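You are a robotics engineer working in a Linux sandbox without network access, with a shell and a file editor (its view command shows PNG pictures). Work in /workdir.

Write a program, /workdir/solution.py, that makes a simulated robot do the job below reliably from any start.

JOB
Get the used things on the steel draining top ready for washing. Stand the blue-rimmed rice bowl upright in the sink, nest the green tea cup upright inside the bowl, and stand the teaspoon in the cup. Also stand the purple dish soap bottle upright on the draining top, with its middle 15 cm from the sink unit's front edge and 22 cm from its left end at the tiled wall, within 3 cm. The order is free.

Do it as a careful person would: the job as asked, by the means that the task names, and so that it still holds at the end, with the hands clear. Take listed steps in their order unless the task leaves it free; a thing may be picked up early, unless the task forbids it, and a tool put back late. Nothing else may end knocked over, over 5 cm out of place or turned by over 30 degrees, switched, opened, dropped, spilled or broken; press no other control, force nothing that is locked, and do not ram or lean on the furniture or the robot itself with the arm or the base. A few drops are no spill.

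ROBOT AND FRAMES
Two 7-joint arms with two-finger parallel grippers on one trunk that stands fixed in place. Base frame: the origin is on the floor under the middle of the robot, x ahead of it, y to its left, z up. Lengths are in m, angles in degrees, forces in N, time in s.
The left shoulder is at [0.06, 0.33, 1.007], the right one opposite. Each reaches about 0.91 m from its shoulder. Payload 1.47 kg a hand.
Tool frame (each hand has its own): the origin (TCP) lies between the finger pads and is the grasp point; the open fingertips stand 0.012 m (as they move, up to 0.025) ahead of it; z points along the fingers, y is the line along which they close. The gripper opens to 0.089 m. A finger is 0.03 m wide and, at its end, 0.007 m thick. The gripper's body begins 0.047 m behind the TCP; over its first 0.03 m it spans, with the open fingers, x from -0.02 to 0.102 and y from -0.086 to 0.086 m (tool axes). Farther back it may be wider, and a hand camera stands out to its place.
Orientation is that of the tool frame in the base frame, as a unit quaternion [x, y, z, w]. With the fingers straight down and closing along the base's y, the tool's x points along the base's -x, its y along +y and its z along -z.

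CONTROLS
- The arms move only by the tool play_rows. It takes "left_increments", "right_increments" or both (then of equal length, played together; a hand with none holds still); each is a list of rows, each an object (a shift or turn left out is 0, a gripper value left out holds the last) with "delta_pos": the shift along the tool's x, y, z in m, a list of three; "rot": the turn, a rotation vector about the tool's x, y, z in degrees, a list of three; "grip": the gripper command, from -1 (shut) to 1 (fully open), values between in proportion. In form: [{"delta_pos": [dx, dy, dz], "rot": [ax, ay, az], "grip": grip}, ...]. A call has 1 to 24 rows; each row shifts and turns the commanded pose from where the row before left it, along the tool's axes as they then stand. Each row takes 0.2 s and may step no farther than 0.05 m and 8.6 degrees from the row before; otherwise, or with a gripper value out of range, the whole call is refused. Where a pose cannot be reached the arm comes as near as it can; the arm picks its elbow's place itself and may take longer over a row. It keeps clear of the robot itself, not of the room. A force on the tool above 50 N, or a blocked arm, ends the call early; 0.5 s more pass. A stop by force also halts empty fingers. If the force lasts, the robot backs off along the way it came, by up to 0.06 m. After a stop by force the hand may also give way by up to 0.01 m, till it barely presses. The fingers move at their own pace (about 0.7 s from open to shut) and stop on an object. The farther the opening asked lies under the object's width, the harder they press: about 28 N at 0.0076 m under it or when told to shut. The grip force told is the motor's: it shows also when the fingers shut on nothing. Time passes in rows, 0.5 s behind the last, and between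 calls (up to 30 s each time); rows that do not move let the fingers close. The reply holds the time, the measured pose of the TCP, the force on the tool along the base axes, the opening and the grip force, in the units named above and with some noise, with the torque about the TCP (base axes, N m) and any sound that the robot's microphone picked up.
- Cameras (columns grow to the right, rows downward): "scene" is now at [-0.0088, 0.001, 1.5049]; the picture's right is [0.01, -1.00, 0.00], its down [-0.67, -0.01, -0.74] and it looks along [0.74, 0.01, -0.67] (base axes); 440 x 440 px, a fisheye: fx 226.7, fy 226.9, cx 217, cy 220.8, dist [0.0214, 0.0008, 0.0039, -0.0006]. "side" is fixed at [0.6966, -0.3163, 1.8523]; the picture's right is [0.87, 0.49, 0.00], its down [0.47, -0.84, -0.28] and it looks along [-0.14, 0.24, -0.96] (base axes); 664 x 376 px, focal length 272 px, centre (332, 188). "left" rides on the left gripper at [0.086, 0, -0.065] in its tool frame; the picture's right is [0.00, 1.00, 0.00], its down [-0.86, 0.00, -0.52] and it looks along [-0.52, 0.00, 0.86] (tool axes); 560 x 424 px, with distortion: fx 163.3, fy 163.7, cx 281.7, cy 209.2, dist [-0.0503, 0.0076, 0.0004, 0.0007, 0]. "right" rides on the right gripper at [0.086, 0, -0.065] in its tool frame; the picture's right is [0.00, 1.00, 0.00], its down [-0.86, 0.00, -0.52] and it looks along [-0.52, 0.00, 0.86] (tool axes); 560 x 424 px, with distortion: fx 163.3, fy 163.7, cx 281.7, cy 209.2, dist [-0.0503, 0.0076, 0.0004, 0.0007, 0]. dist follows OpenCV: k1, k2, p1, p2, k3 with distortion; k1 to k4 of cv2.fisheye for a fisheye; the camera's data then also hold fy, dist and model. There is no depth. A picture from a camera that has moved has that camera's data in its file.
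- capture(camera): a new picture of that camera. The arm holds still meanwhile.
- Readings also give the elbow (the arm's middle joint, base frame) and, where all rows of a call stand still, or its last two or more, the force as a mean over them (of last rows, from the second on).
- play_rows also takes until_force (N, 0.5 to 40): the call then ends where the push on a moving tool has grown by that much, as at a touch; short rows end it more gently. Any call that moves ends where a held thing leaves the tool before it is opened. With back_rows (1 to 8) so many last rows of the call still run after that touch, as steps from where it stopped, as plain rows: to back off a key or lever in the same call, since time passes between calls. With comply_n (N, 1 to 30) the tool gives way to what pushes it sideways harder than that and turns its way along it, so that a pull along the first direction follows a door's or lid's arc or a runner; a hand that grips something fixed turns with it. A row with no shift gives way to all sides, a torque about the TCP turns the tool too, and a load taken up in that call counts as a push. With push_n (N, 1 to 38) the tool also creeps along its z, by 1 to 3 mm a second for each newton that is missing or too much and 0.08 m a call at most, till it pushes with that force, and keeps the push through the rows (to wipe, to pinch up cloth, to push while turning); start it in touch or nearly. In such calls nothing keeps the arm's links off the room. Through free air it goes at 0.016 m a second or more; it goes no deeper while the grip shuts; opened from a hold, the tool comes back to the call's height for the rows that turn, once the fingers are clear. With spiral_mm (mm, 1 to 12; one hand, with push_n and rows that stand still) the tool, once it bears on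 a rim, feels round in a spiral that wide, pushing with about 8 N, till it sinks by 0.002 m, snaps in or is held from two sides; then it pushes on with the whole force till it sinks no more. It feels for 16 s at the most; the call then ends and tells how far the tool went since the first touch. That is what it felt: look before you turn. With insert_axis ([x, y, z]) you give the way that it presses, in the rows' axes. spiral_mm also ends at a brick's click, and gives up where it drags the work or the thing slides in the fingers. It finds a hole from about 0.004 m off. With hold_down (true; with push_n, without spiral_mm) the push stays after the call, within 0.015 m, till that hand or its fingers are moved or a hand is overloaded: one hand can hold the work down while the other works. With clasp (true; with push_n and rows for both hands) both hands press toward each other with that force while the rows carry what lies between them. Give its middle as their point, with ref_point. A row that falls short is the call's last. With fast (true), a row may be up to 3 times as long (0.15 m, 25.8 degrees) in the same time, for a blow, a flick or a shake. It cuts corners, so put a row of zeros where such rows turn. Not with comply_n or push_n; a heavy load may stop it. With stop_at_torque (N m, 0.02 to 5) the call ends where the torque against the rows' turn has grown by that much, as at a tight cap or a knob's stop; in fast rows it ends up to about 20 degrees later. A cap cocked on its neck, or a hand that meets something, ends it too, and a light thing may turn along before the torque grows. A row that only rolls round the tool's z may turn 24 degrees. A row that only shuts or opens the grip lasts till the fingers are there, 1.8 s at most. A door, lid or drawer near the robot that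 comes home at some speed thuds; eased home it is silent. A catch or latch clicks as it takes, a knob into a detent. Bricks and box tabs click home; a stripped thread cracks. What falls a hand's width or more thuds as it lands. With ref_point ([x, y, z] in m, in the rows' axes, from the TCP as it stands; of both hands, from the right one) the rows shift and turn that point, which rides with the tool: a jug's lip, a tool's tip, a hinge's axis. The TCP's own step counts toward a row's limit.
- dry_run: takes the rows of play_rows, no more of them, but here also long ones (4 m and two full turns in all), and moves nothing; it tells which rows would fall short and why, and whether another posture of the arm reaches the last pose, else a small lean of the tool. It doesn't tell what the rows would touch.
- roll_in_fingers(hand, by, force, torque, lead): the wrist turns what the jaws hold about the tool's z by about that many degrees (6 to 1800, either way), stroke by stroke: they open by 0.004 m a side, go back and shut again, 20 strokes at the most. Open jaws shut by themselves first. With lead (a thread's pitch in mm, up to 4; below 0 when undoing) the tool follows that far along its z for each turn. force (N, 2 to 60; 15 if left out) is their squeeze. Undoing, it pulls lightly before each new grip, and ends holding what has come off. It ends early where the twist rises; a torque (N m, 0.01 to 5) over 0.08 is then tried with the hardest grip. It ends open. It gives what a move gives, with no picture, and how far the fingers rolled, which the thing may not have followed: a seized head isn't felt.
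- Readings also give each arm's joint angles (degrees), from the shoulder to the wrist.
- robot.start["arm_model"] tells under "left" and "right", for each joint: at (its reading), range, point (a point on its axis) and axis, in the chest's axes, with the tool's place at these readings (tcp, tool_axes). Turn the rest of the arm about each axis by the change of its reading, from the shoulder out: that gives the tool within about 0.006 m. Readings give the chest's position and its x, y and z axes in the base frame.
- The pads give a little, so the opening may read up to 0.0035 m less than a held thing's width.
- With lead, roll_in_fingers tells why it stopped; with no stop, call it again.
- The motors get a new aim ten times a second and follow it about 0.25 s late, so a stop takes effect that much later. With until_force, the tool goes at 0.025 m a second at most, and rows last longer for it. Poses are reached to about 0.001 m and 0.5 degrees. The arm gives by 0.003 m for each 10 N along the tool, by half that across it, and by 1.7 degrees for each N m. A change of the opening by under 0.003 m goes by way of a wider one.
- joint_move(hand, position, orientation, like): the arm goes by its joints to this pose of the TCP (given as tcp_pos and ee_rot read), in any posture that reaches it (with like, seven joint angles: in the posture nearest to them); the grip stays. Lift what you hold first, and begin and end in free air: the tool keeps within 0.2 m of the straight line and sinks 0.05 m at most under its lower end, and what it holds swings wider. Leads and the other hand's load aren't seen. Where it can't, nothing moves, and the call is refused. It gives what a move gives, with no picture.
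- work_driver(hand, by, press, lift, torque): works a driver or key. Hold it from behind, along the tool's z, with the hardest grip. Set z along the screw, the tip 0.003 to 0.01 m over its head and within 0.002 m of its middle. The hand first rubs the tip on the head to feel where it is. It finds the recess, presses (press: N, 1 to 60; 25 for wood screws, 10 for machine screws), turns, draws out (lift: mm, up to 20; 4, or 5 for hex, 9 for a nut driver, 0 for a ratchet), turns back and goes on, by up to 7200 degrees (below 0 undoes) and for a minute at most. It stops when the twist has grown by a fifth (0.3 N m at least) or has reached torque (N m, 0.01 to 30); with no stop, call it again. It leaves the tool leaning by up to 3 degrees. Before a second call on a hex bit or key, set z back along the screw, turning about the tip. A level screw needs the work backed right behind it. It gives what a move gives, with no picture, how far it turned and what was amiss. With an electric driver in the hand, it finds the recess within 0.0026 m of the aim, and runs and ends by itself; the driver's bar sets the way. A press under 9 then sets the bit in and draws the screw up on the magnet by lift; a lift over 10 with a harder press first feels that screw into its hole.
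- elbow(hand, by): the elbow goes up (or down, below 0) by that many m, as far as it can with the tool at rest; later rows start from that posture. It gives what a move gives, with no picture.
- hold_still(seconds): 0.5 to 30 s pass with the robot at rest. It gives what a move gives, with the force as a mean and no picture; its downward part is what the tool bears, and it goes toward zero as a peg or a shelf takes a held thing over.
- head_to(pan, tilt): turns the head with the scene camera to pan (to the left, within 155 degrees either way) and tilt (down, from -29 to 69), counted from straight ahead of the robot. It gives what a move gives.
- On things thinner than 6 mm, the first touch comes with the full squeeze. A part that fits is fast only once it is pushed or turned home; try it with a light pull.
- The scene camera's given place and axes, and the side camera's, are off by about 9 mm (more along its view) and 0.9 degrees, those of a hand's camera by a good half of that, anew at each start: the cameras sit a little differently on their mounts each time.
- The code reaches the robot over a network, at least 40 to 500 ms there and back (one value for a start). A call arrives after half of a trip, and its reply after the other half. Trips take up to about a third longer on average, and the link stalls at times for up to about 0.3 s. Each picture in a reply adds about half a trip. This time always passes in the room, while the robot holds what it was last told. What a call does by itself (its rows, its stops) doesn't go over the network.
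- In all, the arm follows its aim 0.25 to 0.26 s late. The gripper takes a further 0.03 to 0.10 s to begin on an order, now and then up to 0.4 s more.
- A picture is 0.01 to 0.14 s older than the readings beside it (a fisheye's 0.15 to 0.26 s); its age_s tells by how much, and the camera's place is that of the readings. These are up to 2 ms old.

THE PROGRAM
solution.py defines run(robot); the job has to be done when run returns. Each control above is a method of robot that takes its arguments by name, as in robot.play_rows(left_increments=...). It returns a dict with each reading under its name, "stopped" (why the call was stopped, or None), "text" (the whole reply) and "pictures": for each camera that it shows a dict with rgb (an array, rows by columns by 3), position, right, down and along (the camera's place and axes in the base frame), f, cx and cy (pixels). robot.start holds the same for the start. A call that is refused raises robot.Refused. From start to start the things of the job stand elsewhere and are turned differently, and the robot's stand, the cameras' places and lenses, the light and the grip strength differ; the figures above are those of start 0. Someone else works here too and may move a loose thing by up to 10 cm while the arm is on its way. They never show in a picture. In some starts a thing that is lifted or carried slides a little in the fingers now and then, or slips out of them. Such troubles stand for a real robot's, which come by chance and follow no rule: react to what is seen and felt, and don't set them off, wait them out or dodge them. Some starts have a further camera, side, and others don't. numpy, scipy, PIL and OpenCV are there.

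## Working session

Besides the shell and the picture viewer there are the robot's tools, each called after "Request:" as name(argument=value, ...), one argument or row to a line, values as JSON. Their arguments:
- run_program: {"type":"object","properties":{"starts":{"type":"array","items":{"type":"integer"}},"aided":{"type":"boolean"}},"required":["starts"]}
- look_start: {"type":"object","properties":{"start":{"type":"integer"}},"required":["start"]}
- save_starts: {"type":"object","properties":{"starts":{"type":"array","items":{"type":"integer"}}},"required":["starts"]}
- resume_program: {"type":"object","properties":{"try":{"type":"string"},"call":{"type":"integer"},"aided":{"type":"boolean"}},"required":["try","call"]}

Start 0 reads:
t: 0.0
left_tcp_pos: [0.3103, 0.2393, 1.1926]
left_ee_rot: [0.0, 1.0, 0.0, 0.0]
left_contact_force: [0.5, 0.4, -0.2]
left_wrist_torque: [-0.01, -0.02, 0.0]
left_opening: 0.089
left_grasp_force: 0.1
left_joint angles: [14.0, -34.4, 3.3, 109.8, 1.9, 104.6, -162.7]
left_elbow: [-0.0608, 0.3573, 1.2773]
right_tcp_pos: [0.3855, -0.0689, 1.0899]
right_ee_rot: [0.0, 1.0, 0.0, 0.0]
right_contact_force: [1.0, 0.3, 0.7]
right_wrist_torque: [0.0, -0.02, 0.01]
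right_opening: 0.0889
right_grasp_force: 0.1
right_joint angles: [37.8, -11.8, 0.8, 109.3, 0.2, 82.5, -141.4]
right_elbow: [0.0529, -0.3342, 1.3053]
chest position: [-0.0001, 0.0001, 1.0071]
chest axes: [[1.0, 0.0, 0.0], [0.0, 1.0, 0.0], [0.0, 0.0, 1.0]]
head pan, tilt: [0.6, 41.9]
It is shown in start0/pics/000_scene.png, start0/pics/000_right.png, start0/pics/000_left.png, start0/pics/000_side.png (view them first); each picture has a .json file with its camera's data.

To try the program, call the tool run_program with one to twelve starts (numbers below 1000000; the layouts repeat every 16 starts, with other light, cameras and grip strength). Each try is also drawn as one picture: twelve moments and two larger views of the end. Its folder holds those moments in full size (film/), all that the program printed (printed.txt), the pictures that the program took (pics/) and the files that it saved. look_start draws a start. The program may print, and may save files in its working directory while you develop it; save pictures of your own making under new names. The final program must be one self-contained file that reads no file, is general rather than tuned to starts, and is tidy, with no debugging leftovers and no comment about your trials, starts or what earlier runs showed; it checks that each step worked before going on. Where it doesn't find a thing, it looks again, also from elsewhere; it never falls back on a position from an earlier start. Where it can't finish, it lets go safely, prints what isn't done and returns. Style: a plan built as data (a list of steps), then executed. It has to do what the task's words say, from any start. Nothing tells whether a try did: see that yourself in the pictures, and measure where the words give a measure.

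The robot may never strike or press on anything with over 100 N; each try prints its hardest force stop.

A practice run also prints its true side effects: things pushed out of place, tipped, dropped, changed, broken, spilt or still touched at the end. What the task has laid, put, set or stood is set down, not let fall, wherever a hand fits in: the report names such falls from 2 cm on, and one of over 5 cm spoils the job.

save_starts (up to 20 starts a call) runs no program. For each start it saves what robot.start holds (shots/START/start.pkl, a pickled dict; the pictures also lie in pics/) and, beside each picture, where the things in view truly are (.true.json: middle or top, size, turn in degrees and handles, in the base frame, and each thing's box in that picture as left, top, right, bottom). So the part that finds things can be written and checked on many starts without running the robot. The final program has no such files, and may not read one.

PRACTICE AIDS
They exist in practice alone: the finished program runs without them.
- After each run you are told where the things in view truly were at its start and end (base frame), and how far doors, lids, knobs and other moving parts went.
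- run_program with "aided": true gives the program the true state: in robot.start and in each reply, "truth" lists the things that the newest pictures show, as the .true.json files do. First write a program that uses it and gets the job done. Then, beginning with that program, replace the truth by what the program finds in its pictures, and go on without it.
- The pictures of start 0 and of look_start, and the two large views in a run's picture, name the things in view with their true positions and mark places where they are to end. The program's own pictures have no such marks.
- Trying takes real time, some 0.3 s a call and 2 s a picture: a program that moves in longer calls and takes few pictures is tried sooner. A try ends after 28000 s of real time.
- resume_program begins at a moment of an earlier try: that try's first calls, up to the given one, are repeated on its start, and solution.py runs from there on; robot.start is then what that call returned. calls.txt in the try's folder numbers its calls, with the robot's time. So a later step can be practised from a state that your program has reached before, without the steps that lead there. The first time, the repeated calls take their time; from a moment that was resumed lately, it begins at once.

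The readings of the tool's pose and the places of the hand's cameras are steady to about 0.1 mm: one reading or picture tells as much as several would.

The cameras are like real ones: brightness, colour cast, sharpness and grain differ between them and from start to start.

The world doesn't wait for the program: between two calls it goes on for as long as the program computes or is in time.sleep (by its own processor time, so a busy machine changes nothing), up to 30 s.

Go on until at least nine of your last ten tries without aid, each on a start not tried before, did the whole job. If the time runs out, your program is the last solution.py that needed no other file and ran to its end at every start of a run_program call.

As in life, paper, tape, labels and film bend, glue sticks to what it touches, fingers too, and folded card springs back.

```bash
cd /workdir; ls -laR . | head -60; cat start0/pics/*.json; nproc; free -g; python3 -c "import cv2, scipy, numpy, sys; print(cv2.__version__, scipy.__version__, numpy.__version__, sys.version)"
```

```text
.:
total 16
drwxr-xr-x  4 agent agent 4096 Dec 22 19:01 .
drwxr-xr-x 22 root  root  4096 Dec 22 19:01 ..
drwxr-xr-x  2 agent agent 4096 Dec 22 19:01 pics
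drwxr-xr-x  3 agent agent 4096 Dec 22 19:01 start0

./pics:
total 8
drwxr-xr-x 2 agent agent 4096 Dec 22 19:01 .
drwxr-xr-x 4 agent agent 4096 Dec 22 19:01 ..

./start0:
total 12
drwxr-xr-x 3 agent agent 4096 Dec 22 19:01 .
drwxr-xr-x 4 agent agent 4096 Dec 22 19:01 ..
drwxr-xr-x 2 agent agent 4096 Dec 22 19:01 pics

./start0/pics:
total 1224
drwxr-xr-x 2 agent agent   4096 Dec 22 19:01 .
drwxr-xr-x 3 agent agent   4096 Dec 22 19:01 ..
-rw-r--r-- 1 agent agent    273 Jan  1  1970 000_left.json
-rw-r--r-- 1 agent agent 304880 Jan  1  1970 000_left.png
-rw-r--r-- 1 agent agent    275 Jan  1  1970 000_right.json
-rw-r--r-- 1 agent agent 279933 Jan  1  1970 000_right.png
-rw-r--r-- 1 agent agent    274 Jan  1  1970 000_scene.json
-rw-r--r-- 1 agent agent 249818 Jan  1  1970 000_scene.png
-rw-r--r-- 1 agent agent    197 Jan  1  1970 000_side.json
-rw-r--r-- 1 agent agent 385291 Jan  1  1970 000_side.png
{"position": [0.2242, 0.2388, 1.2566], "right": [-0.0014, 1.0, 0.0002], "down": [0.8565, 0.0011, 0.5161], "along": [0.5161, 0.0008, -0.8565], "f": 163.3, "cx": 281.7, "cy": 209.2, "fy": 163.7, "dist": [-0.0503, 0.0076, 0.0004, 0.0007, 0], "model": "radial", "age_s": 0.044}{"position": [0.2996, -0.0688, 1.1557], "right": [-0.0013, 1.0, -0.0001], "down": [0.8563, 0.0011, 0.5165], "along": [0.5165, 0.0006, -0.8563], "f": 163.3, "cx": 281.7, "cy": 209.2, "fy": 163.7, "dist": [-0.0503, 0.0076, 0.0004, 0.0007, 0], "model": "radial", "age_s": 0.018}{"position": [-0.0088, 0.001, 1.5049], "right": [0.0104, -0.9999, 0.0], "down": [-0.6683, -0.0069, -0.7439], "along": [0.7438, 0.0077, -0.6683], "f": 226.7, "cx": 217.0, "cy": 220.8, "fy": 226.9, "dist": [0.0214, 0.0008, 0.0039, -0.0006], "model": "fisheye", "age_s": 0.243}{"position": [0.6966, -0.3163, 1.8523], "right": [0.8739, 0.4861, 0.0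], "down": [0.4666, -0.8389, -0.2803], "along": [-0.1363, 0.245, -0.9599], "f": 272.2, "cx": 332.0, "cy": 188.0, "age_s": 0.067}2
               total        used        free      shared  buff/cache   available
Mem:               3           0           3           0           0           3
Swap:              0           0           0
4.12.0 1.16.1 2.3.5 3.13.15 (main, Aug  5 2026, 12:25:43) [GCC 15.3.0]
```

View /workdir/start0/pics/000_scene.png

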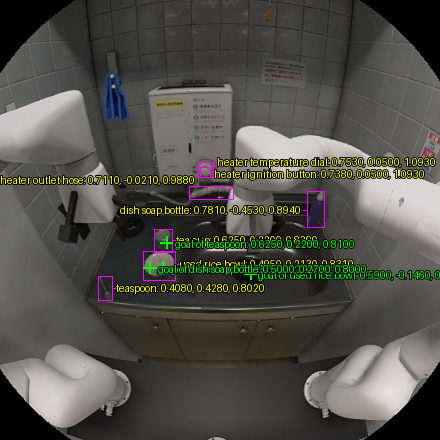

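View /workdir/start0/pics/000_right.png

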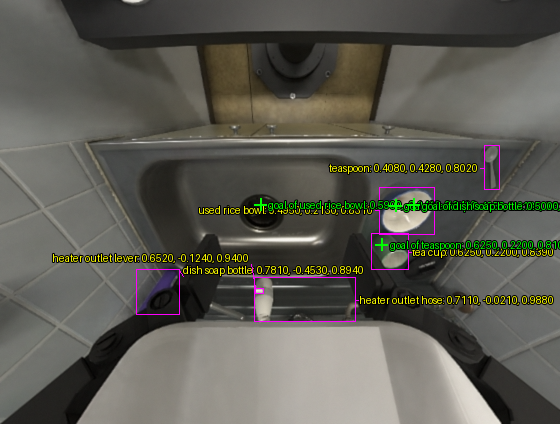

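View /workdir/start0/pics/000_left.png

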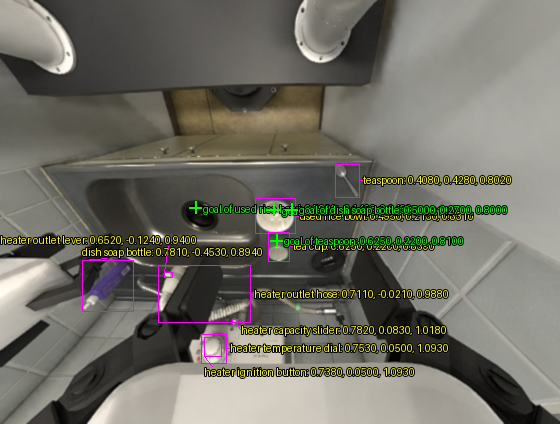

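View /workdir/start0/pics/000_side.png

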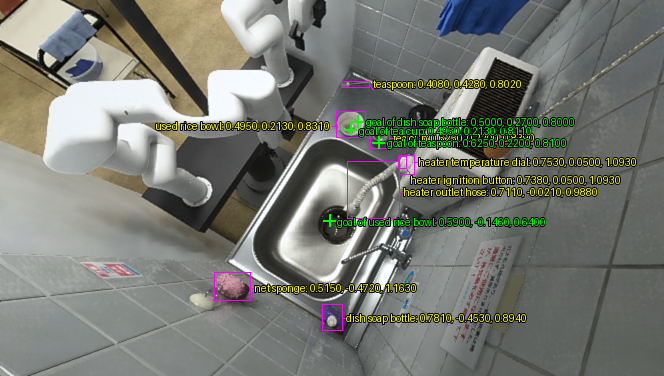

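Request:
save_starts(
  starts=[0,1,2,3,4,5,6,7,8,9,10,11,12,13,14,15],
)

```text
shots/0: start.pkl, pics/000_scene.true.json, pics/000_right.true.json, pics/000_left.true.json, pics/000_side.true.json
shots/1: start.pkl, pics/000_scene.true.json, pics/000_right.true.json, pics/000_left.true.json, pics/000_side.true.json
shots/2: start.pkl, pics/000_scene.true.json, pics/000_right.true.json, pics/000_left.true.json, pics/000_side.true.json
shots/3: start.pkl, pics/000_scene.true.json, pics/000_right.true.json, pics/000_left.true.json, pics/000_side.true.json
shots/4: start.pkl, pics/000_scene.true.json, pics/000_right.true.json, pics/000_left.true.json, pics/000_side.true.json
shots/5: start.pkl, pics/000_scene.true.json, pics/000_right.true.json, pics/000_left.true.json, pics/000_side.true.json
shots/6: start.pkl, pics/000_scene.true.json, pics/000_right.true.json, pics/000_left.true.json, pics/000_side.true.json
shots/7: start.pkl, pics/000_scene.true.json, pics/000_right.true.json, pics/000_left.true.json, pics/000_side.true.json
shots/8: start.pkl, pics/000_scene.true.json, pics/000_right.true.json, pics/000_left.true.json, pics/000_side.true.json
shots/9: start.pkl, pics/000_scene.true.json, pics/000_right.true.json, pics/000_left.true.json, pics/000_side.true.json
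shots/10: start.pkl, pics/000_scene.true.json, pics/000_right.true.json, pics/000_left.true.json, pics/000_side.true.json
shots/11: start.pkl, pics/000_scene.true.json, pics/000_right.true.json, pics/000_left.true.json, pics/000_side.true.json
shots/12: start.pkl, pics/000_scene.true.json, pics/000_right.true.json, pics/000_left.true.json, pics/000_side.true.json
shots/13: start.pkl, pics/000_scene.true.json, pics/000_right.true.json, pics/000_left.true.json, pics/000_side.true.json
shots/14: start.pkl, pics/000_scene.true.json, pics/000_right.true.json, pics/000_left.true.json, pics/000_side.true.json
shots/15: start.pkl, pics/000_scene.true.json, pics/000_right.true.json, pics/000_left.true.json, pics/000_side.true.json
```

```bash
cd /workdir; ls shots/0 shots/0/pics; cat shots/0/pics/*.true.json; python3 -c "
import pickle
d=pickle.load(open('shots/0/start.pkl','rb'))
for k,v in d.items():
    if k=='pictures':
        for c,p in v.items(): print(c,{a:(b if a!='rgb' else b.shape) for a,b in p.items()})
    else: print(k,repr(v))
"
```

```text
shots/0:
pics
start.pkl

shots/0/pics:
000_left.json
000_left.png
000_left.true.json
000_right.json
000_right.png
000_right.true.json
000_scene.json
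000_scene.png
000_scene.true.json
000_side.json
000_side.png
000_side.true.json
{"time_s": 0.0, "things": [{"name": "used rice bowl", "centre": [0.495, 0.213, 0.831], "size": [0.116, 0.11, 0.061], "yaw": -95.0, "tilt": 0, "foot_top_z": [0.8, 0.861], "box": [255, 198, 295, 233]}, {"name": "sink bowl", "top": [0.59, -0.146, 0.64], "size": [0.48, 0.3], "yaw": -90.0}, {"name": "tea cup", "centre": [0.625, 0.22, 0.839], "size": [0.066, 0.063, 0.078], "yaw": -101.0, "tilt": 0, "foot_top_z": [0.8, 0.878], "box": [268, 232, 289, 261]}, {"name": "teaspoon", "centre": [0.408, 0.428, 0.802], "size": [0.129, 0.024, 0.007], "yaw": -140.0, "tilt": 3, "foot_top_z": [0.796, 0.808], "box": [335, 164, 359, 197]}, {"name": "dish soap bottle", "centre": [0.781, -0.453, 0.894], "size": [0.058, 0.04, 0.189], "yaw": -5.0, "tilt": 0, "foot_top_z": [0.8, 0.989], "box": [82, 260, 133, 311]}, {"name": "draining top", "top": [0.55, 0.32, 0.8], "size": [0.28, 0.32], "yaw": -90.0}, {"name": "heater outlet lever", "centre": [0.652, -0.124, 0.94], "handles": [[0.65, -0.124, 0.94]], "moves": "turns", "axis": [0.0, 0.0, -1.0], "pivot": [0.678, -0.115, 0.94], "now": 0.0, "shut_open": [0.0, 70.0], "box": [164, 272, 172, 277]}, {"name": "heater outlet hose", "centre": [0.711, -0.021, 0.988], "handles": [[0.678, -0.112, 0.945]], "moves": "turns", "axis": [0.0, 0.0, -1.0], "pivot": [0.815, 0.095, 0.975], "now": 0.0, "shut_open": [0.0, 40.0], "box": [158, 265, 250, 322]}, {"name": "heater ignition button", "centre": [0.738, 0.05, 1.093], "handles": [[0.732, 0.05, 1.093]], "moves": "slides", "axis": [1.0, 0.0, 0.0], "now": -0.0, "shut_open": [0.0, 0.005], "box": [204, 337, 221, 356]}, {"name": "heater temperature dial", "centre": [0.753, 0.05, 1.093], "handles": [[0.751, 0.05, 1.093]], "moves": "turns", "axis":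 [1.0, 0.0, 0.0], "pivot": [0.763, 0.05, 1.093], "now": 100.0, "shut_open": [0.0, 200.0], "box": [201, 334, 226, 363]}, {"name": "net sponge", "centre": [0.515, -0.472, 1.163], "size": [0.047, 0.069, 0.146], "yaw": -85.0, "tilt": 1, "foot_top_z": [1.09, 1.237]}, {"name": "heater capacity slider", "centre": [0.782, 0.083, 1.018], "handles": [[0.78, 0.083, 1.017]], "moves": "slides", "axis": [0.0, -1.0, 0.0], "now": 0.032, "shut_open": [0.0, 0.032], "box": [232, 319, 237, 325]}]}{"time_s": 0.0, "things": [{"name": "used rice bowl", "centre": [0.495, 0.213, 0.831], "size": [0.116, 0.11, 0.061], "yaw": -95.0, "tilt": 0, "foot_top_z": [0.8, 0.861], "box": [379, 187, 434, 234]}, {"name": "sink bowl", "top": [0.59, -0.146, 0.64], "size": [0.48, 0.3], "yaw": -90.0}, {"name": "tea cup", "centre": [0.625, 0.22, 0.839], "size": [0.066, 0.063, 0.078], "yaw": -101.0, "tilt": 0, "foot_top_z": [0.8, 0.878], "box": [371, 233, 408, 269]}, {"name": "teaspoon", "centre": [0.408, 0.428, 0.802], "size": [0.129, 0.024, 0.007], "yaw": -140.0, "tilt": 3, "foot_top_z": [0.796, 0.808], "box": [484, 145, 499, 189]}, {"name": "dish soap bottle", "centre": [0.781, -0.453, 0.894], "size": [0.058, 0.04, 0.189], "yaw": -5.0, "tilt": 0, "foot_top_z": [0.8, 0.989], "box": [136, 269, 179, 314]}, {"name": "draining top", "top": [0.55, 0.32, 0.8], "size": [0.28, 0.32], "yaw": -90.0}, {"name": "heater outlet lever", "centre": [0.652, -0.124, 0.94], "handles": [[0.65, -0.124, 0.94]], "moves": "turns", "axis": [0.0, 0.0, -1.0], "pivot": [0.678, -0.115, 0.94], "now": 0.0, "shut_open": [0.0, 70.0], "box": [255, 288, 263, 293]}, {"name": "heater outlet hose", "centre": [0.711, -0.021, 0.988], "handles": [[0.678, -0.112, 0.945]], "moves": "turns", "axis": [0.0, 0.0, -1.0], "pivot": [0.815, 0.095, 0.975], "now": 0.0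, "shut_open": [0.0, 40.0], "box": [254, 277, 355, 321]}, {"name": "heater ignition button", "centre": [0.738, 0.05, 1.093], "handles": [[0.732, 0.05, 1.093]], "moves": "slides", "axis": [1.0, 0.0, 0.0], "now": -0.0, "shut_open": [0.0, 0.005]}, {"name": "heater temperature dial", "centre": [0.753, 0.05, 1.093], "handles": [[0.751, 0.05, 1.093]], "moves": "turns", "axis": [1.0, 0.0, 0.0], "pivot": [0.763, 0.05, 1.093], "now": 100.0, "shut_open": [0.0, 200.0]}, {"name": "net sponge", "centre": [0.515, -0.472, 1.163], "size": [0.047, 0.069, 0.146], "yaw": -85.0, "tilt": 1, "foot_top_z": [1.09, 1.237]}, {"name": "heater capacity slider", "centre": [0.782, 0.083, 1.018], "handles": [[0.78, 0.083, 1.017]], "moves": "slides", "axis": [0.0, -1.0, 0.0], "now": 0.032, "shut_open": [0.0, 0.032]}]}{"time_s": 0.0, "things": [{"name": "used rice bowl", "centre": [0.495, 0.213, 0.831], "size": [0.116, 0.11, 0.061], "yaw": -95.0, "tilt": 0, "foot_top_z": [0.8, 0.861], "box": [143, 251, 175, 280]}, {"name": "sink bowl", "top": [0.59, -0.146, 0.64], "size": [0.48, 0.3], "yaw": -90.0}, {"name": "tea cup", "centre": [0.625, 0.22, 0.839], "size": [0.066, 0.063, 0.078], "yaw": -101.0, "tilt": 0, "foot_top_z": [0.8, 0.878], "box": [154, 229, 172, 252]}, {"name": "teaspoon", "centre": [0.408, 0.428, 0.802], "size": [0.129, 0.024, 0.007], "yaw": -140.0, "tilt": 3, "foot_top_z": [0.796, 0.808], "box": [98, 276, 112, 300]}, {"name": "dish soap bottle", "centre": [0.781, -0.453, 0.894], "size": [0.058, 0.04, 0.189], "yaw": -5.0, "tilt": 0, "foot_top_z": [0.8, 0.989], "box": [307, 191, 324, 227]}, {"name": "draining top", "top": [0.55, 0.32, 0.8], "size": [0.28, 0.32], "yaw": -90.0}, {"name": "heater outlet lever", "centre": [0.652, -0.124, 0.94], "handles": [[0.65, -0.124, 0.94]], "moves": "turns",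 "axis": [0.0, 0.0, -1.0], "pivot": [0.678, -0.115, 0.94], "now": 0.0, "shut_open": [0.0, 70.0]}, {"name": "heater outlet hose", "centre": [0.711, -0.021, 0.988], "handles": [[0.678, -0.112, 0.945]], "moves": "turns", "axis": [0.0, 0.0, -1.0], "pivot": [0.815, 0.095, 0.975], "now": 0.0, "shut_open": [0.0, 40.0], "box": [189, 186, 233, 199]}, {"name": "heater ignition button", "centre": [0.738, 0.05, 1.093], "handles": [[0.732, 0.05, 1.093]], "moves": "slides", "axis": [1.0, 0.0, 0.0], "now": -0.0, "shut_open": [0.0, 0.005], "box": [200, 167, 210, 177]}, {"name": "heater temperature dial", "centre": [0.753, 0.05, 1.093], "handles": [[0.751, 0.05, 1.093]], "moves": "turns", "axis": [1.0, 0.0, 0.0], "pivot": [0.763, 0.05, 1.093], "now": 100.0, "shut_open": [0.0, 200.0], "box": [198, 162, 213, 177]}, {"name": "net sponge", "centre": [0.515, -0.472, 1.163], "size": [0.047, 0.069, 0.146], "yaw": -85.0, "tilt": 1, "foot_top_z": [1.09, 1.237]}, {"name": "heater capacity slider", "centre": [0.782, 0.083, 1.018], "handles": [[0.78, 0.083, 1.017]], "moves": "slides", "axis": [0.0, -1.0, 0.0], "now": 0.032, "shut_open": [0.0, 0.032]}]}{"time_s": 0.0, "things": [{"name": "used rice bowl", "centre": [0.495, 0.213, 0.831], "size": [0.116, 0.11, 0.061], "yaw": -95.0, "tilt": 0, "foot_top_z": [0.8, 0.861], "box": [336, 111, 365, 137]}, {"name": "sink bowl", "top": [0.59, -0.146, 0.64], "size": [0.48, 0.3], "yaw": -90.0}, {"name": "tea cup", "centre": [0.625, 0.22, 0.839], "size": [0.066, 0.063, 0.078], "yaw": -101.0, "tilt": 0, "foot_top_z": [0.8, 0.878], "box": [370, 126, 389, 148]}, {"name": "teaspoon", "centre": [0.408, 0.428, 0.802], "size": [0.129, 0.024, 0.007], "yaw": -140.0, "tilt": 3, "foot_top_z": [0.796, 0.808], "box": [341, 81, 369, 87]}, {"name": "dish soap bottle", "centre":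 [0.781, -0.453, 0.894], "size": [0.058, 0.04, 0.189], "yaw": -5.0, "tilt": 0, "foot_top_z": [0.8, 0.989], "box": [322, 304, 342, 330]}, {"name": "draining top", "top": [0.55, 0.32, 0.8], "size": [0.28, 0.32], "yaw": -90.0}, {"name": "heater outlet lever", "centre": [0.652, -0.124, 0.94], "handles": [[0.65, -0.124, 0.94]], "moves": "turns", "axis": [0.0, 0.0, -1.0], "pivot": [0.678, -0.115, 0.94], "now": 0.0, "shut_open": [0.0, 70.0]}, {"name": "heater outlet hose", "centre": [0.711, -0.021, 0.988], "handles": [[0.678, -0.112, 0.945]], "moves": "turns", "axis": [0.0, 0.0, -1.0], "pivot": [0.815, 0.095, 0.975], "now": 0.0, "shut_open": [0.0, 40.0], "box": [347, 161, 399, 218]}, {"name": "heater ignition button", "centre": [0.738, 0.05, 1.093], "handles": [[0.732, 0.05, 1.093]], "moves": "slides", "axis": [1.0, 0.0, 0.0], "now": -0.0, "shut_open": [0.0, 0.005], "box": [398, 156, 406, 168]}, {"name": "heater temperature dial", "centre": [0.753, 0.05, 1.093], "handles": [[0.751, 0.05, 1.093]], "moves": "turns", "axis": [1.0, 0.0, 0.0], "pivot": [0.763, 0.05, 1.093], "now": 100.0, "shut_open": [0.0, 200.0], "box": [399, 155, 414, 174]}, {"name": "net sponge", "centre": [0.515, -0.472, 1.163], "size": [0.047, 0.069, 0.146], "yaw": -85.0, "tilt": 1, "foot_top_z": [1.09, 1.237], "box": [214, 272, 250, 300]}, {"name": "heater capacity slider", "centre": [0.782, 0.083, 1.018], "handles": [[0.78, 0.083, 1.017]], "moves": "slides", "axis": [0.0, -1.0, 0.0], "now": 0.032, "shut_open": [0.0, 0.032]}]}stopped None
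text 't: 0.0\nleft_tcp_pos: [0.3103, 0.2393, 1.1926]\nleft_ee_rot: [0.0, 1.0, 0.0, 0.0]\nleft_contact_force: [0.5, 0.4, -0.2]\nleft_wrist_torque: [-0.01, -0.02, 0.0]\nleft_opening: 0.089\nleft_grasp_force: 0.1\nleft_joint angles: [14.0, -34.4, 3.3, 109.8, 1.9, 104.6, -162.7]\nleft_elbow: [-0.0608, 0.3573, 1.2773]\nright_tcp_pos: [0.3855, -0.0689, 1.0899]\nright_ee_rot: [0.0, 1.0, 0.0, 0.0]\nright_contact_force: [1.0, 0.3, 0.7]\nright_wrist_torque: [0.0, -0.02, 0.01]\nright_opening: 0.0889\nright_grasp_force: 0.1\nright_joint angles: [37.8, -11.8, 0.8, 109.3, 0.2, 82.5, -141.4]\nright_elbow: [0.0529, -0.3342, 1.3053]\nchest position: [-0.0001, 0.0001, 1.0071]\nchest axes: [[1.0, 0.0, 0.0], [0.0, 1.0, 0.0], [0.0, 0.0, 1.0]]\nhead pan, tilt: [0.6, 41.9]'
t 0.0
left_tcp_pos [0.3103, 0.2393, 1.1926]
left_ee_rot [0.0, 1.0, 0.0, 0.0]
left_contact_force [0.5, 0.4, -0.2]
left_wrist_torque [-0.01, -0.02, 0.0]
left_opening 0.089
left_grasp_force 0.1
left_joint angles [14.0, -34.4, 3.3, 109.8, 1.9, 104.6, -162.7]
left_elbow [-0.0608, 0.3573, 1.2773]
right_tcp_pos [0.3855, -0.0689, 1.0899]
right_ee_rot [0.0, 1.0, 0.0, 0.0]
right_contact_force [1.0, 0.3, 0.7]
right_wrist_torque [0.0, -0.02, 0.01]
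right_opening 0.0889
right_grasp_force 0.1
right_joint angles [37.8, -11.8, 0.8, 109.3, 0.2, 82.5, -141.4]
right_elbow [0.0529, -0.3342, 1.3053]
chest position [-0.0001, 0.0001, 1.0071]
chest axes [[1.0, 0.0, 0.0], [0.0, 1.0, 0.0], [0.0, 0.0, 1.0]]
head pan, tilt [0.6, 41.9]
scene {'position': array([-8.8000e-03,  1.0000e-03,  1.5049e+00]), 'right': array([ 0.0104, -0.9999,  0.    ]), 'down': array([-0.6683, -0.0069, -0.7439]), 'along': array([ 0.7438,  0.0077, -0.6683]), 'f': 226.7, 'cx': 217.0, 'cy': 220.8, 'fy': 226.9, 'dist': array([ 0.0214,  0.0008,  0.0039, -0.0006]), 'model': 'fisheye', 'age_s': 0.243, 'rgb': (440, 440, 3)}
right {'position': array([ 0.2996, -0.0688,  1.1557]), 'right': array([-1.3e-03,  1.0e+00, -1.0e-04]), 'down': array([0.8563, 0.0011, 0.5165]), 'along': array([ 5.165e-01,  6.000e-04, -8.563e-01]), 'f': 163.3, 'cx': 281.7, 'cy': 209.2, 'fy': 163.7, 'dist': array([-0.0503,  0.0076,  0.0004,  0.0007,  0.    ]), 'model': 'radial', 'age_s': 0.018, 'rgb': (424, 560, 3)}
left {'position': array([0.2242, 0.2388, 1.2566]), 'right': array([-1.4e-03,  1.0e+00,  2.0e-04]), 'down': array([0.8565, 0.0011, 0.5161]), 'along': array([ 5.161e-01,  8.000e-04, -8.565e-01]), 'f': 163.3, 'cx': 281.7, 'cy': 209.2, 'fy': 163.7, 'dist': array([-0.0503,  0.0076,  0.0004,  0.0007,  0.    ]), 'model': 'radial', 'age_s': 0.044, 'rgb': (424, 560, 3)}
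side {'position': array([ 0.6966, -0.3163,  1.8523]), 'right': array([0.8739, 0.4861, 0.    ]), 'down': array([ 0.4666, -0.8389, -0.2803]), 'along': array([-0.1363,  0.245 , -0.9599]), 'f': 272.2, 'cx': 332.0, 'cy': 188.0, 'age_s': 0.067, 'rgb': (376, 664, 3)}
arm_model {'left': {'at': [14.02, -34.44, 3.33, 109.82, 1.94, 104.58, -162.75], 'range': [[-175.0, 175.0], [-116.0, 118.0], [-175.0, 175.0], [-3.0, 181.0], [-175.0, 175.0], [-95.0, 178.0], [-175.0, 175.0]], 'point': [[0.06, 0.33, 0.0], [0.06, 0.33, 0.0], [-0.1008, 0.3701, 0.2416], [-0.0596, 0.3567, 0.2713], [0.2376, 0.2616, 0.4324], [0.2376, 0.2616, 0.4324], [0.3102, 0.2391, 0.3354]], 'axis': [[0.0, 0.0, -1.0], [0.2422, 0.9702, 0.0], [0.5487, -0.137, -0.8247], [0.2883, 0.957, 0.0329], [-0.9243, 0.2871, -0.2515], [0.2966, 0.955, 0.0001], [0.0002, -0.0002, 1.0]], 'slides': [False, False, False, False, False, False, False], 'tcp': [0.3102, 0.2391, 0.1856], 'tool_axes': [[-1.0, 0.0, 0.0002], [0.0, 1.0, 0.0002], [-0.0002, 0.0002, -1.0]]}, 'right': {'at': [37.8, -11.79, 0.81, 109.3, 0.16, 82.49, -141.42], 'range': [[-175.0, 175.0], [-116.0, 118.0], [-175.0, 175.0], [-3.0, 181.0], [-175.0, 175.0], [-95.0, 178.0], [-175.0, 175.0]], 'point': [[0.06, -0.33, 0.0], [0.06, -0.33, 0.0], [0.0127, -0.3667, 0.2868], [0.0528, -0.3346, 0.2975], [0.3261, -0.1164, 0.3297], [0.3261, -0.1164, 0.3297], [0.3855, -0.069, 0.2327]], 'axis': [[0.0, 0.0, 1.0], [-0.613, 0.7901, 0.0], [-0.1615, -0.1253, 0.9789], [-0.6239, 0.7815, -0.0029], [0.775, 0.6183, -0.1306], [-0.6236, 0.7817, -0.0001], [0.0001, 0.0, -1.0]], 'slides': [False, False, False, False, False, False, False], 'tcp': [0.3855, -0.069, 0.0829], 'tool_axes': [[-1.0, 0.0, -0.0001], [0.0, 1.0, 0.0], [0.0001, 0.0, -1.0]]}}
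```

```bash
cd /workdir; cat > tools.py <<'E'
import json,glob,pickle,numpy as np
def truth(s):
    T={}
    for f in glob.glob(f'/workdir/shots/{s}/pics/*.true.json'):
        for t in json.load(open(f))['things']: T[t['name']]=t
    return T
def start(s): return pickle.load(open(f'/workdir/shots/{s}/start.pkl','rb'))
E
python3 -c "
from tools import *
for s in range(16):
    T=truth(s); d=start(s)
    print('---',s,list(d['pictures']),d['left_tcp_pos'],d['right_tcp_pos'],d['head pan, tilt'],d['chest position'], d['left_ee_rot'], d['right_ee_rot'])
    for n,t in T.items():
        if 'heater' in n and 'hose' not in n: continue
        print('  ',n,t.get('centre',t.get('top')),t.get('size'),t.get('yaw'),t.get('tilt'),t.get('foot_top_z'), t.get('now'))
"
```

```text
--- 0 ['scene', 'right', 'left', 'side'] [0.3103, 0.2393, 1.1926] [0.3855, -0.0689, 1.0899] [0.6, 41.9] [-0.0001, 0.0001, 1.0071] [0.0, 1.0, 0.0, 0.0] [0.0, 1.0, 0.0, 0.0]
   used rice bowl [0.495, 0.213, 0.831] [0.116, 0.11, 0.061] -95.0 0 [0.8, 0.861] None
   sink bowl [0.59, -0.146, 0.64] [0.48, 0.3] -90.0 None None None
   tea cup [0.625, 0.22, 0.839] [0.066, 0.063, 0.078] -101.0 0 [0.8, 0.878] None
   teaspoon [0.408, 0.428, 0.802] [0.129, 0.024, 0.007] -140.0 3 [0.796, 0.808] None
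   dish soap bottle [0.781, -0.453, 0.894] [0.058, 0.04, 0.189] -5.0 0 [0.8, 0.989] None
   draining top [0.55, 0.32, 0.8] [0.28, 0.32] -90.0 None None None
   heater outlet hose [0.711, -0.021, 0.988] None None None None 0.0
   net sponge [0.515, -0.472, 1.163] [0.047, 0.069, 0.146] -85.0 1 [1.09, 1.237] None
--- 1 ['scene', 'right', 'left', 'side'] [0.4043, 0.2788, 1.138] [0.3185, -0.0373, 1.1741] [6.6, 36.6] [0.0, -0.0, 1.0071] [0.0, 1.0, 0.0, 0.0] [0.0, 1.0, 0.0, 0.0]
   used rice bowl [0.413, 0.303, 0.831] [0.116, 0.11, 0.061] 9.0 0 [0.8, 0.861] None
   sink bowl [0.59, -0.146, 0.64] [0.48, 0.3] -90.0 None None None
   tea cup [0.676, 0.271, 0.839] [0.066, 0.063, 0.078] -70.0 0 [0.8, 0.878] None
   teaspoon [0.577, 0.265, 0.802] [0.129, 0.024, 0.007] 99.0 3 [0.796, 0.808] None
   dish soap bottle [0.749, -0.453, 0.894] [0.058, 0.04, 0.189] -152.0 0 [0.8, 0.989] None
   draining top [0.55, 0.32, 0.8] [0.28, 0.32] -90.0 None None None
   microfibre cloth [0.722, 0.334, 1.408] None None None None None
   heater outlet hose [0.711, -0.022, 0.988] None None None None 0.0
--- 2 ['scene', 'right', 'left', 'side'] [0.3861, 0.2554, 1.091] [0.3802, -0.0944, 1.1671] [12.7, 62.4] [0.0001, -0.0003, 1.0071] [0.0, 1.0, 0.0, 0.0] [0.0, 1.0, 0.0, 0.0]
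   used rice bowl [0.471, 0.423, 0.831] [0.116, 0.11, 0.061] -81.0 0 [0.8, 0.861] None
   sink bowl [0.64, -0.146, 0.64] [0.48, 0.3] -90.0 None None None
   tea cup [0.757, 0.245, 0.839] [0.066, 0.063, 0.078] 8.0 0 [0.8, 0.878] None
   teaspoon [0.578, 0.287, 0.802] [0.129, 0.024, 0.007] -3.0 3 [0.796, 0.808] None
   dish soap bottle [0.845, -0.455, 0.894] [0.058, 0.04, 0.189] -107.0 0 [0.8, 0.989] None
   draining top [0.6, 0.32, 0.8] [0.28, 0.32] -90.0 None None None
   net sponge [0.565, -0.472, 1.163] [0.047, 0.069, 0.146] -85.0 1 [1.09, 1.237] None
   heater outlet hose [0.761, -0.021, 0.988] None None None None 0.0
--- 3 ['scene', 'right', 'left', 'side'] [0.3382, 0.3835, 1.0891] [0.3914, -0.0064, 1.1543] [-11.6, 68.8] [-0.0, 0.0002, 1.007] [0.0, 1.0, 0.0, 0.0] [0.0, 1.0, 0.0, 0.0]
   used rice bowl [0.3, 0.35, 0.831] [0.116, 0.11, 0.061] 82.0 0 [0.8, 0.861] None
   sink bowl [0.49, -0.146, 0.64] [0.48, 0.3] -90.0 None None None
   tea cup [0.516, 0.236, 0.839] [0.066, 0.063, 0.078] 146.0 0 [0.8, 0.878] None
   teaspoon [0.42, 0.449, 0.802] [0.129, 0.024, 0.007] 178.0 3 [0.796, 0.808] None
   dish soap bottle [0.525, -0.468, 0.894] [0.058, 0.04, 0.189] 146.0 0 [0.8, 0.989] None
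   draining top [0.45, 0.32, 0.8] [0.28, 0.32] -90.0 None None None
   heater outlet hose [0.611, -0.022, 0.988] None None None None 0.0
   cold tap handle [0.745, -0.185, 1.042] None None None None 0.0
   spare gas cock [0.7, 0.332, 0.897] None None None None 0.0
--- 4 ['scene', 'right', 'left', 'side'] [0.3755, 0.345, 1.1482] [0.3915, -0.0019, 1.1709] [10.5, 67.3] [0.0001, -0.0001, 1.007] [0.0, 1.0, -0.001, 0.0] [0.0, 1.0, 0.0, 0.0]
   used rice bowl [0.399, 0.344, 0.831] [0.116, 0.11, 0.061] -140.0 0 [0.8, 0.861] None
   sink bowl [0.54, -0.146, 0.64] [0.48, 0.3] -90.0 None None None
   tea cup [0.507, 0.191, 0.839] [0.066, 0.063, 0.078] 177.0 0 [0.8, 0.878] None
   teaspoon [0.594, 0.261, 0.802] [0.129, 0.024, 0.007] -179.0 3 [0.796, 0.808] None
   dish soap bottle [0.637, -0.474, 0.894] [0.058, 0.04, 0.189] 12.0 0 [0.8, 0.989] None
   draining top [0.5, 0.32, 0.8] [0.28, 0.32] -90.0 None None None
   heater outlet hose [0.661, -0.022, 0.988] None None None None 0.0
   microfibre cloth [0.672, 0.334, 1.408] None None None None None
--- 5 ['scene', 'right', 'left', 'side'] [0.3844, 0.2579, 1.1039] [0.3811, -0.0905, 1.0929] [-12.1, 54.6] [-0.0001, 0.0001, 1.0071] [0.0, 1.0, 0.0, 0.0] [0.0, 1.0, 0.0, 0.0]
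   used rice bowl [0.413, 0.213, 0.831] [0.116, 0.11, 0.061] 153.0 0 [0.8, 0.861] None
   sink bowl [0.54, -0.146, 0.64] [0.48, 0.3] -90.0 None None None
   tea cup [0.557, 0.181, 0.839] [0.066, 0.063, 0.078] -175.0 0 [0.8, 0.878] None
   teaspoon [0.578, 0.281, 0.802] [0.129, 0.024, 0.007] -3.0 3 [0.796, 0.808] None
   dish soap bottle [0.691, -0.459, 0.894] [0.058, 0.04, 0.189] 0.0 0 [0.8, 0.989] None
   draining top [0.5, 0.32, 0.8] [0.28, 0.32] -90.0 None None None
   heater outlet hose [0.661, -0.022, 0.988] None None None None 0.0
   net sponge [0.464, -0.472, 1.163] [0.047, 0.069, 0.146] -85.0 1 [1.09, 1.237] None
   cold tap spout [0.721, -0.235, 0.922] None None None None 0.0
--- 6 ['scene', 'right', 'left', 'side'] [0.3414, 0.1919, 1.1266] [0.3858, -0.0661, 1.1941] [7.4, 46.3] [-0.0, -0.0003, 1.0068] [0.0, 1.0, 0.0, 0.0] [0.0, 1.0, 0.0, 0.0]
   used rice bowl [0.418, 0.184, 0.831] [0.116, 0.11, 0.061] -87.0 0 [0.8, 0.861] None
   sink bowl [0.59, -0.146, 0.64] [0.48, 0.3] -90.0 None None None
   tea cup [0.578, 0.197, 0.839] [0.066, 0.063, 0.078] 66.0 0 [0.8, 0.878] None
   teaspoon [0.438, 0.298, 0.802] [0.129, 0.024, 0.007] 19.0 3 [0.796, 0.808] None
   dish soap bottle [0.784, -0.461, 0.894] [0.058, 0.04, 0.189] -55.0 0 [0.8, 0.989] None
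   draining top [0.55, 0.32, 0.8] [0.28, 0.32] -90.0 None None None
   heater outlet hose [0.711, -0.022, 0.988] None None None None 0.0
   net sponge [0.514, -0.472, 1.163] [0.047, 0.069, 0.146] -85.0 1 [1.09, 1.237] None
--- 7 ['scene', 'right', 'left', 'side'] [0.3576, 0.3966, 1.1429] [0.3192, 0.0257, 1.1376] [-12.9, 51.5] [0.0001, 0.0001, 1.0071] [0.0, 1.0, 0.0, 0.0] [0.0, 1.0, 0.0, 0.0]
   used rice bowl [0.421, 0.357, 0.831] [0.116, 0.11, 0.061] -148.0 0 [0.8, 0.861] None
   sink bowl [0.59, -0.146, 0.64] [0.48, 0.3] -90.0 None None None
   tea cup [0.47, 0.213, 0.839] [0.066, 0.063, 0.078] -56.0 0 [0.8, 0.878] None
   teaspoon [0.527, 0.381, 0.802] [0.129, 0.024, 0.007] -90.0 3 [0.796, 0.808] None
   dish soap bottle [0.685, -0.467, 0.894] [0.058, 0.04, 0.189] 86.0 0 [0.8, 0.989] None
   draining top [0.55, 0.32, 0.8] [0.28, 0.32] -90.0 None None None
   heater outlet hose [0.711, -0.021, 0.988] None None None None 0.0
--- 8 ['scene', 'right', 'left', 'side'] [0.3311, 0.2094, 1.1618] [0.3813, -0.0899, 1.1544] [-8.0, 67.1] [0.0, 0.0, 1.0069] [0.0, 1.0, 0.0, 0.0] [0.0, 1.0, 0.0, 0.0]
   used rice bowl [0.435, 0.21, 0.831] [0.116, 0.11, 0.061] -119.0 0 [0.8, 0.861] None
   sink bowl [0.59, -0.146, 0.64] [0.48, 0.3] -90.0 None None None
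   tea cup [0.642, 0.27, 0.839] [0.066, 0.063, 0.078] 104.0 0 [0.8, 0.878] None
   teaspoon [0.441, 0.387, 0.802] [0.129, 0.024, 0.007] 132.0 3 [0.796, 0.808] None
   dish soap bottle [0.795, -0.438, 0.894] [0.058, 0.04, 0.189] -128.0 0 [0.8, 0.989] None
   draining top [0.55, 0.32, 0.8] [0.28, 0.32] -90.0 None None None
   heater outlet hose [0.711, -0.022, 0.988] None None None None 0.0
   net sponge [0.514, -0.472, 1.163] [0.047, 0.069, 0.146] -85.0 1 [1.09, 1.237] None
--- 9 ['scene', 'right', 'left', 'side'] [0.3291, 0.2121, 1.1563] [0.3843, -0.0748, 1.1087] [11.4, 50.5] [-0.0001, 0.0001, 1.0069] [0.0, 1.0, 0.0, 0.0] [0.0, 1.0, 0.0, 0.0]
   used rice bowl [0.42, 0.248, 0.831] [0.116, 0.11, 0.061] 170.0 0 [0.8, 0.861] None
   sink bowl [0.59, -0.146, 0.64] [0.48, 0.3] -90.0 None None None
   tea cup [0.581, 0.191, 0.839] [0.066, 0.063, 0.078] 12.0 0 [0.8, 0.878] None
   teaspoon [0.464, 0.391, 0.802] [0.129, 0.024, 0.007] -17.0 3 [0.796, 0.808] None
   dish soap bottle [0.805, -0.443, 0.894] [0.058, 0.04, 0.189] 67.0 0 [0.8, 0.989] None
   draining top [0.55, 0.32, 0.8] [0.28, 0.32] -90.0 None None None
   heater outlet hose [0.711, -0.021, 0.988] None None None None 0.0
   net sponge [0.515, -0.472, 1.163] [0.047, 0.069, 0.146] -85.0 1 [1.09, 1.237] None
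--- 10 ['scene', 'right', 'left', 'side'] [0.2964, 0.3555, 1.1993] [0.4612, -0.0391, 1.1163] [15.5, 68.8] [-0.0, 0.0003, 1.007] [0.0, 1.0, 0.0, 0.0] [0.0, 1.0, 0.0, 0.0]
   used rice bowl [0.463, 0.373, 0.831] [0.116, 0.11, 0.061] 45.0 0 [0.8, 0.861] None
   sink bowl [0.59, -0.146, 0.64] [0.48, 0.3] -90.0 None None None
   tea cup [0.4, 0.173, 0.839] [0.066, 0.063, 0.078] 70.0 0 [0.8, 0.878] None
   teaspoon [0.64, 0.372, 0.802] [0.129, 0.024, 0.007] -88.0 3 [0.796, 0.808] None
   dish soap bottle [0.756, -0.473, 0.894] [0.058, 0.04, 0.189] -166.0 0 [0.8, 0.989] None
   draining top [0.55, 0.32, 0.8] [0.28, 0.32] -90.0 None None None
   heater outlet hose [0.711, -0.022, 0.988] None None None None 0.0
   cold tap spout [0.771, -0.235, 0.922] None None None None 0.0
   cold tap handle [0.845, -0.185, 1.042] None None None None 0.0
   net sponge [0.514, -0.472, 1.163] [0.047, 0.069, 0.146] -85.0 1 [1.09, 1.237] None
--- 11 ['scene', 'right', 'left', 'side'] [0.3558, 0.296, 1.127] [0.462, -0.0254, 1.1262] [21.2, 68.8] [-0.0, 0.0003, 1.007] [0.0, 1.0, 0.0, 0.0] [0.001, 1.0, 0.0, 0.0]
   used rice bowl [0.414, 0.397, 0.831] [0.116, 0.11, 0.061] 134.0 0 [0.8, 0.861] None
   sink bowl [0.59, -0.146, 0.64] [0.48, 0.3] -90.0 None None None
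   tea cup [0.683, 0.191, 0.839] [0.066, 0.063, 0.078] 114.0 0 [0.8, 0.878] None
   teaspoon [0.535, 0.395, 0.802] [0.129, 0.024, 0.007] -98.0 3 [0.796, 0.808] None
   dish soap bottle [0.767, -0.447, 0.894] [0.058, 0.04, 0.189] -110.0 0 [0.8, 0.989] None
   draining top [0.55, 0.32, 0.8] [0.28, 0.32] -90.0 None None None
   heater outlet hose [0.711, -0.022, 0.988] None None None None 0.0
   cold tap handle [0.845, -0.185, 1.042] None None None None 0.0
   cold tap spout [0.771, -0.235, 0.922] None None None None 0.0
--- 12 ['scene', 'right', 'left', 'side'] [0.3438, 0.3099, 1.1508] [0.3915, -0.0064, 1.1787] [-4.6, 31.5] [0.0001, -0.0, 1.0071] [0.0, 1.0, 0.0, 0.0] [0.0, 1.0, 0.0, 0.0]
   used rice bowl [0.342, 0.398, 0.831] [0.116, 0.11, 0.061] 0.0 0 [0.8, 0.861] None
   sink bowl [0.54, -0.146, 0.64] [0.48, 0.3] -90.0 None None None
   tea cup [0.59, 0.182, 0.839] [0.066, 0.063, 0.078] 177.0 0 [0.8, 0.878] None
   teaspoon [0.493, 0.321, 0.802] [0.129, 0.024, 0.007] -17.0 3 [0.796, 0.808] None
   dish soap bottle [0.746, -0.396, 0.894] [0.058, 0.04, 0.189] 97.0 0 [0.8, 0.989] None
   draining top [0.5, 0.32, 0.8] [0.28, 0.32] -90.0 None None None
   heater outlet hose [0.661, -0.022, 0.988] None None None None 0.0
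   microfibre cloth [0.672, 0.334, 1.408] None None None None None
--- 13 ['scene', 'right', 'left', 'side'] [0.3727, 0.2744, 1.1741] [0.3909, -0.0263, 1.1003] [10.0, 33.6] [-0.0001, -0.0, 1.0071] [0.0, 1.0, 0.0, 0.0] [0.001, 1.0, 0.0, 0.001]
   used rice bowl [0.414, 0.29, 0.831] [0.116, 0.11, 0.061] 96.0 0 [0.8, 0.861] None
   sink bowl [0.54, -0.146, 0.64] [0.48, 0.3] -90.0 None None None
   tea cup [0.566, 0.177, 0.839] [0.066, 0.063, 0.078] 86.0 0 [0.8, 0.878] None
   teaspoon [0.396, 0.427, 0.802] [0.129, 0.024, 0.007] 139.0 3 [0.796, 0.808] None
   dish soap bottle [0.745, -0.454, 0.894] [0.058, 0.04, 0.189] -113.0 0 [0.8, 0.989] None
   draining top [0.5, 0.32, 0.8] [0.28, 0.32] -90.0 None None None
   heater outlet hose [0.661, -0.021, 0.988] None None None None 0.0
   microfibre cloth [0.672, 0.334, 1.408] None None None None None
   cold tap spout [0.721, -0.234, 0.922] None None None None 0.0
--- 14 ['scene', 'right', 'left', 'side'] [0.3524, 0.3001, 1.1341] [0.318, -0.0385, 1.1808] [-5.8, 63.8] [-0.0001, 0.0001, 1.007] [0.0, 1.0, 0.0, 0.0] [0.0, 1.0, 0.0, 0.0]
   used rice bowl [0.397, 0.329, 0.831] [0.116, 0.11, 0.061] -82.0 0 [0.8, 0.861] None
   sink bowl [0.59, -0.146, 0.64] [0.48, 0.3] -90.0 None None None
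   tea cup [0.543, 0.207, 0.839] [0.066, 0.063, 0.078] -39.0 0 [0.8, 0.878] None
   teaspoon [0.573, 0.405, 0.802] [0.129, 0.024, 0.007] -68.0 3 [0.796, 0.808] None
   dish soap bottle [0.759, -0.453, 0.894] [0.058, 0.04, 0.189] -152.0 0 [0.8, 0.989] None
   draining top [0.55, 0.32, 0.8] [0.28, 0.32] -90.0 None None None
   heater outlet hose [0.711, -0.022, 0.988] None None None None 0.0
--- 15 ['scene', 'right', 'left', 'side'] [0.3952, 0.2897, 1.164] [0.3914, -0.0071, 1.1694] [0.4, 54.5] [-0.0001, -0.0001, 1.0071] [0.0, 1.0, 0.0, 0.0] [0.0, 1.0, 0.0, 0.0]
   used rice bowl [0.375, 0.379, 0.831] [0.116, 0.11, 0.061] -2.0 0 [0.8, 0.861] None
   sink bowl [0.54, -0.146, 0.64] [0.48, 0.3] -90.0 None None None
   tea cup [0.464, 0.21, 0.839] [0.066, 0.063, 0.078] 23.0 0 [0.8, 0.878] None
   teaspoon [0.53, 0.435, 0.802] [0.129, 0.024, 0.007] 157.0 3 [0.796, 0.808] None
   dish soap bottle [0.649, -0.463, 0.894] [0.058, 0.04, 0.189] 156.0 0 [0.8, 0.989] None
   draining top [0.5, 0.32, 0.8] [0.28, 0.32] -90.0 None None None
   heater outlet hose [0.661, -0.022, 0.988] None None None None 0.0
   microfibre cloth [0.672, 0.334, 1.408] None None None None None
   lower rail arm [0.707, 0.35, 1.44] None None None None 0.0
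```

```bash
cd /workdir; python3 -c "
from tools import *
import cv2
for cam in ['scene','left','right']:
  ims=[]
  for s in range(16):
    im=start(s)['pictures'][cam]['rgb'][:,:,::-1].copy()
    cv2.putText(im,str(s),(10,30),0,1,(0,255,255),2)
    ims.append(im)
  cv2.imwrite(f'pics/all_{cam}.png',np.vstack([np.hstack(ims[i*4:i*4+4]) for i in range(4)]))
d=start(0)
for c in d['pictures']:
  cv2.imwrite(f'pics/s0_{c}.png',cv2.resize(d['pictures'][c]['rgb'][:,:,::-1],None,fx=2.5,fy=2.5,interpolation=cv2.INTER_CUBIC))
"
```

```text
(no output)
```

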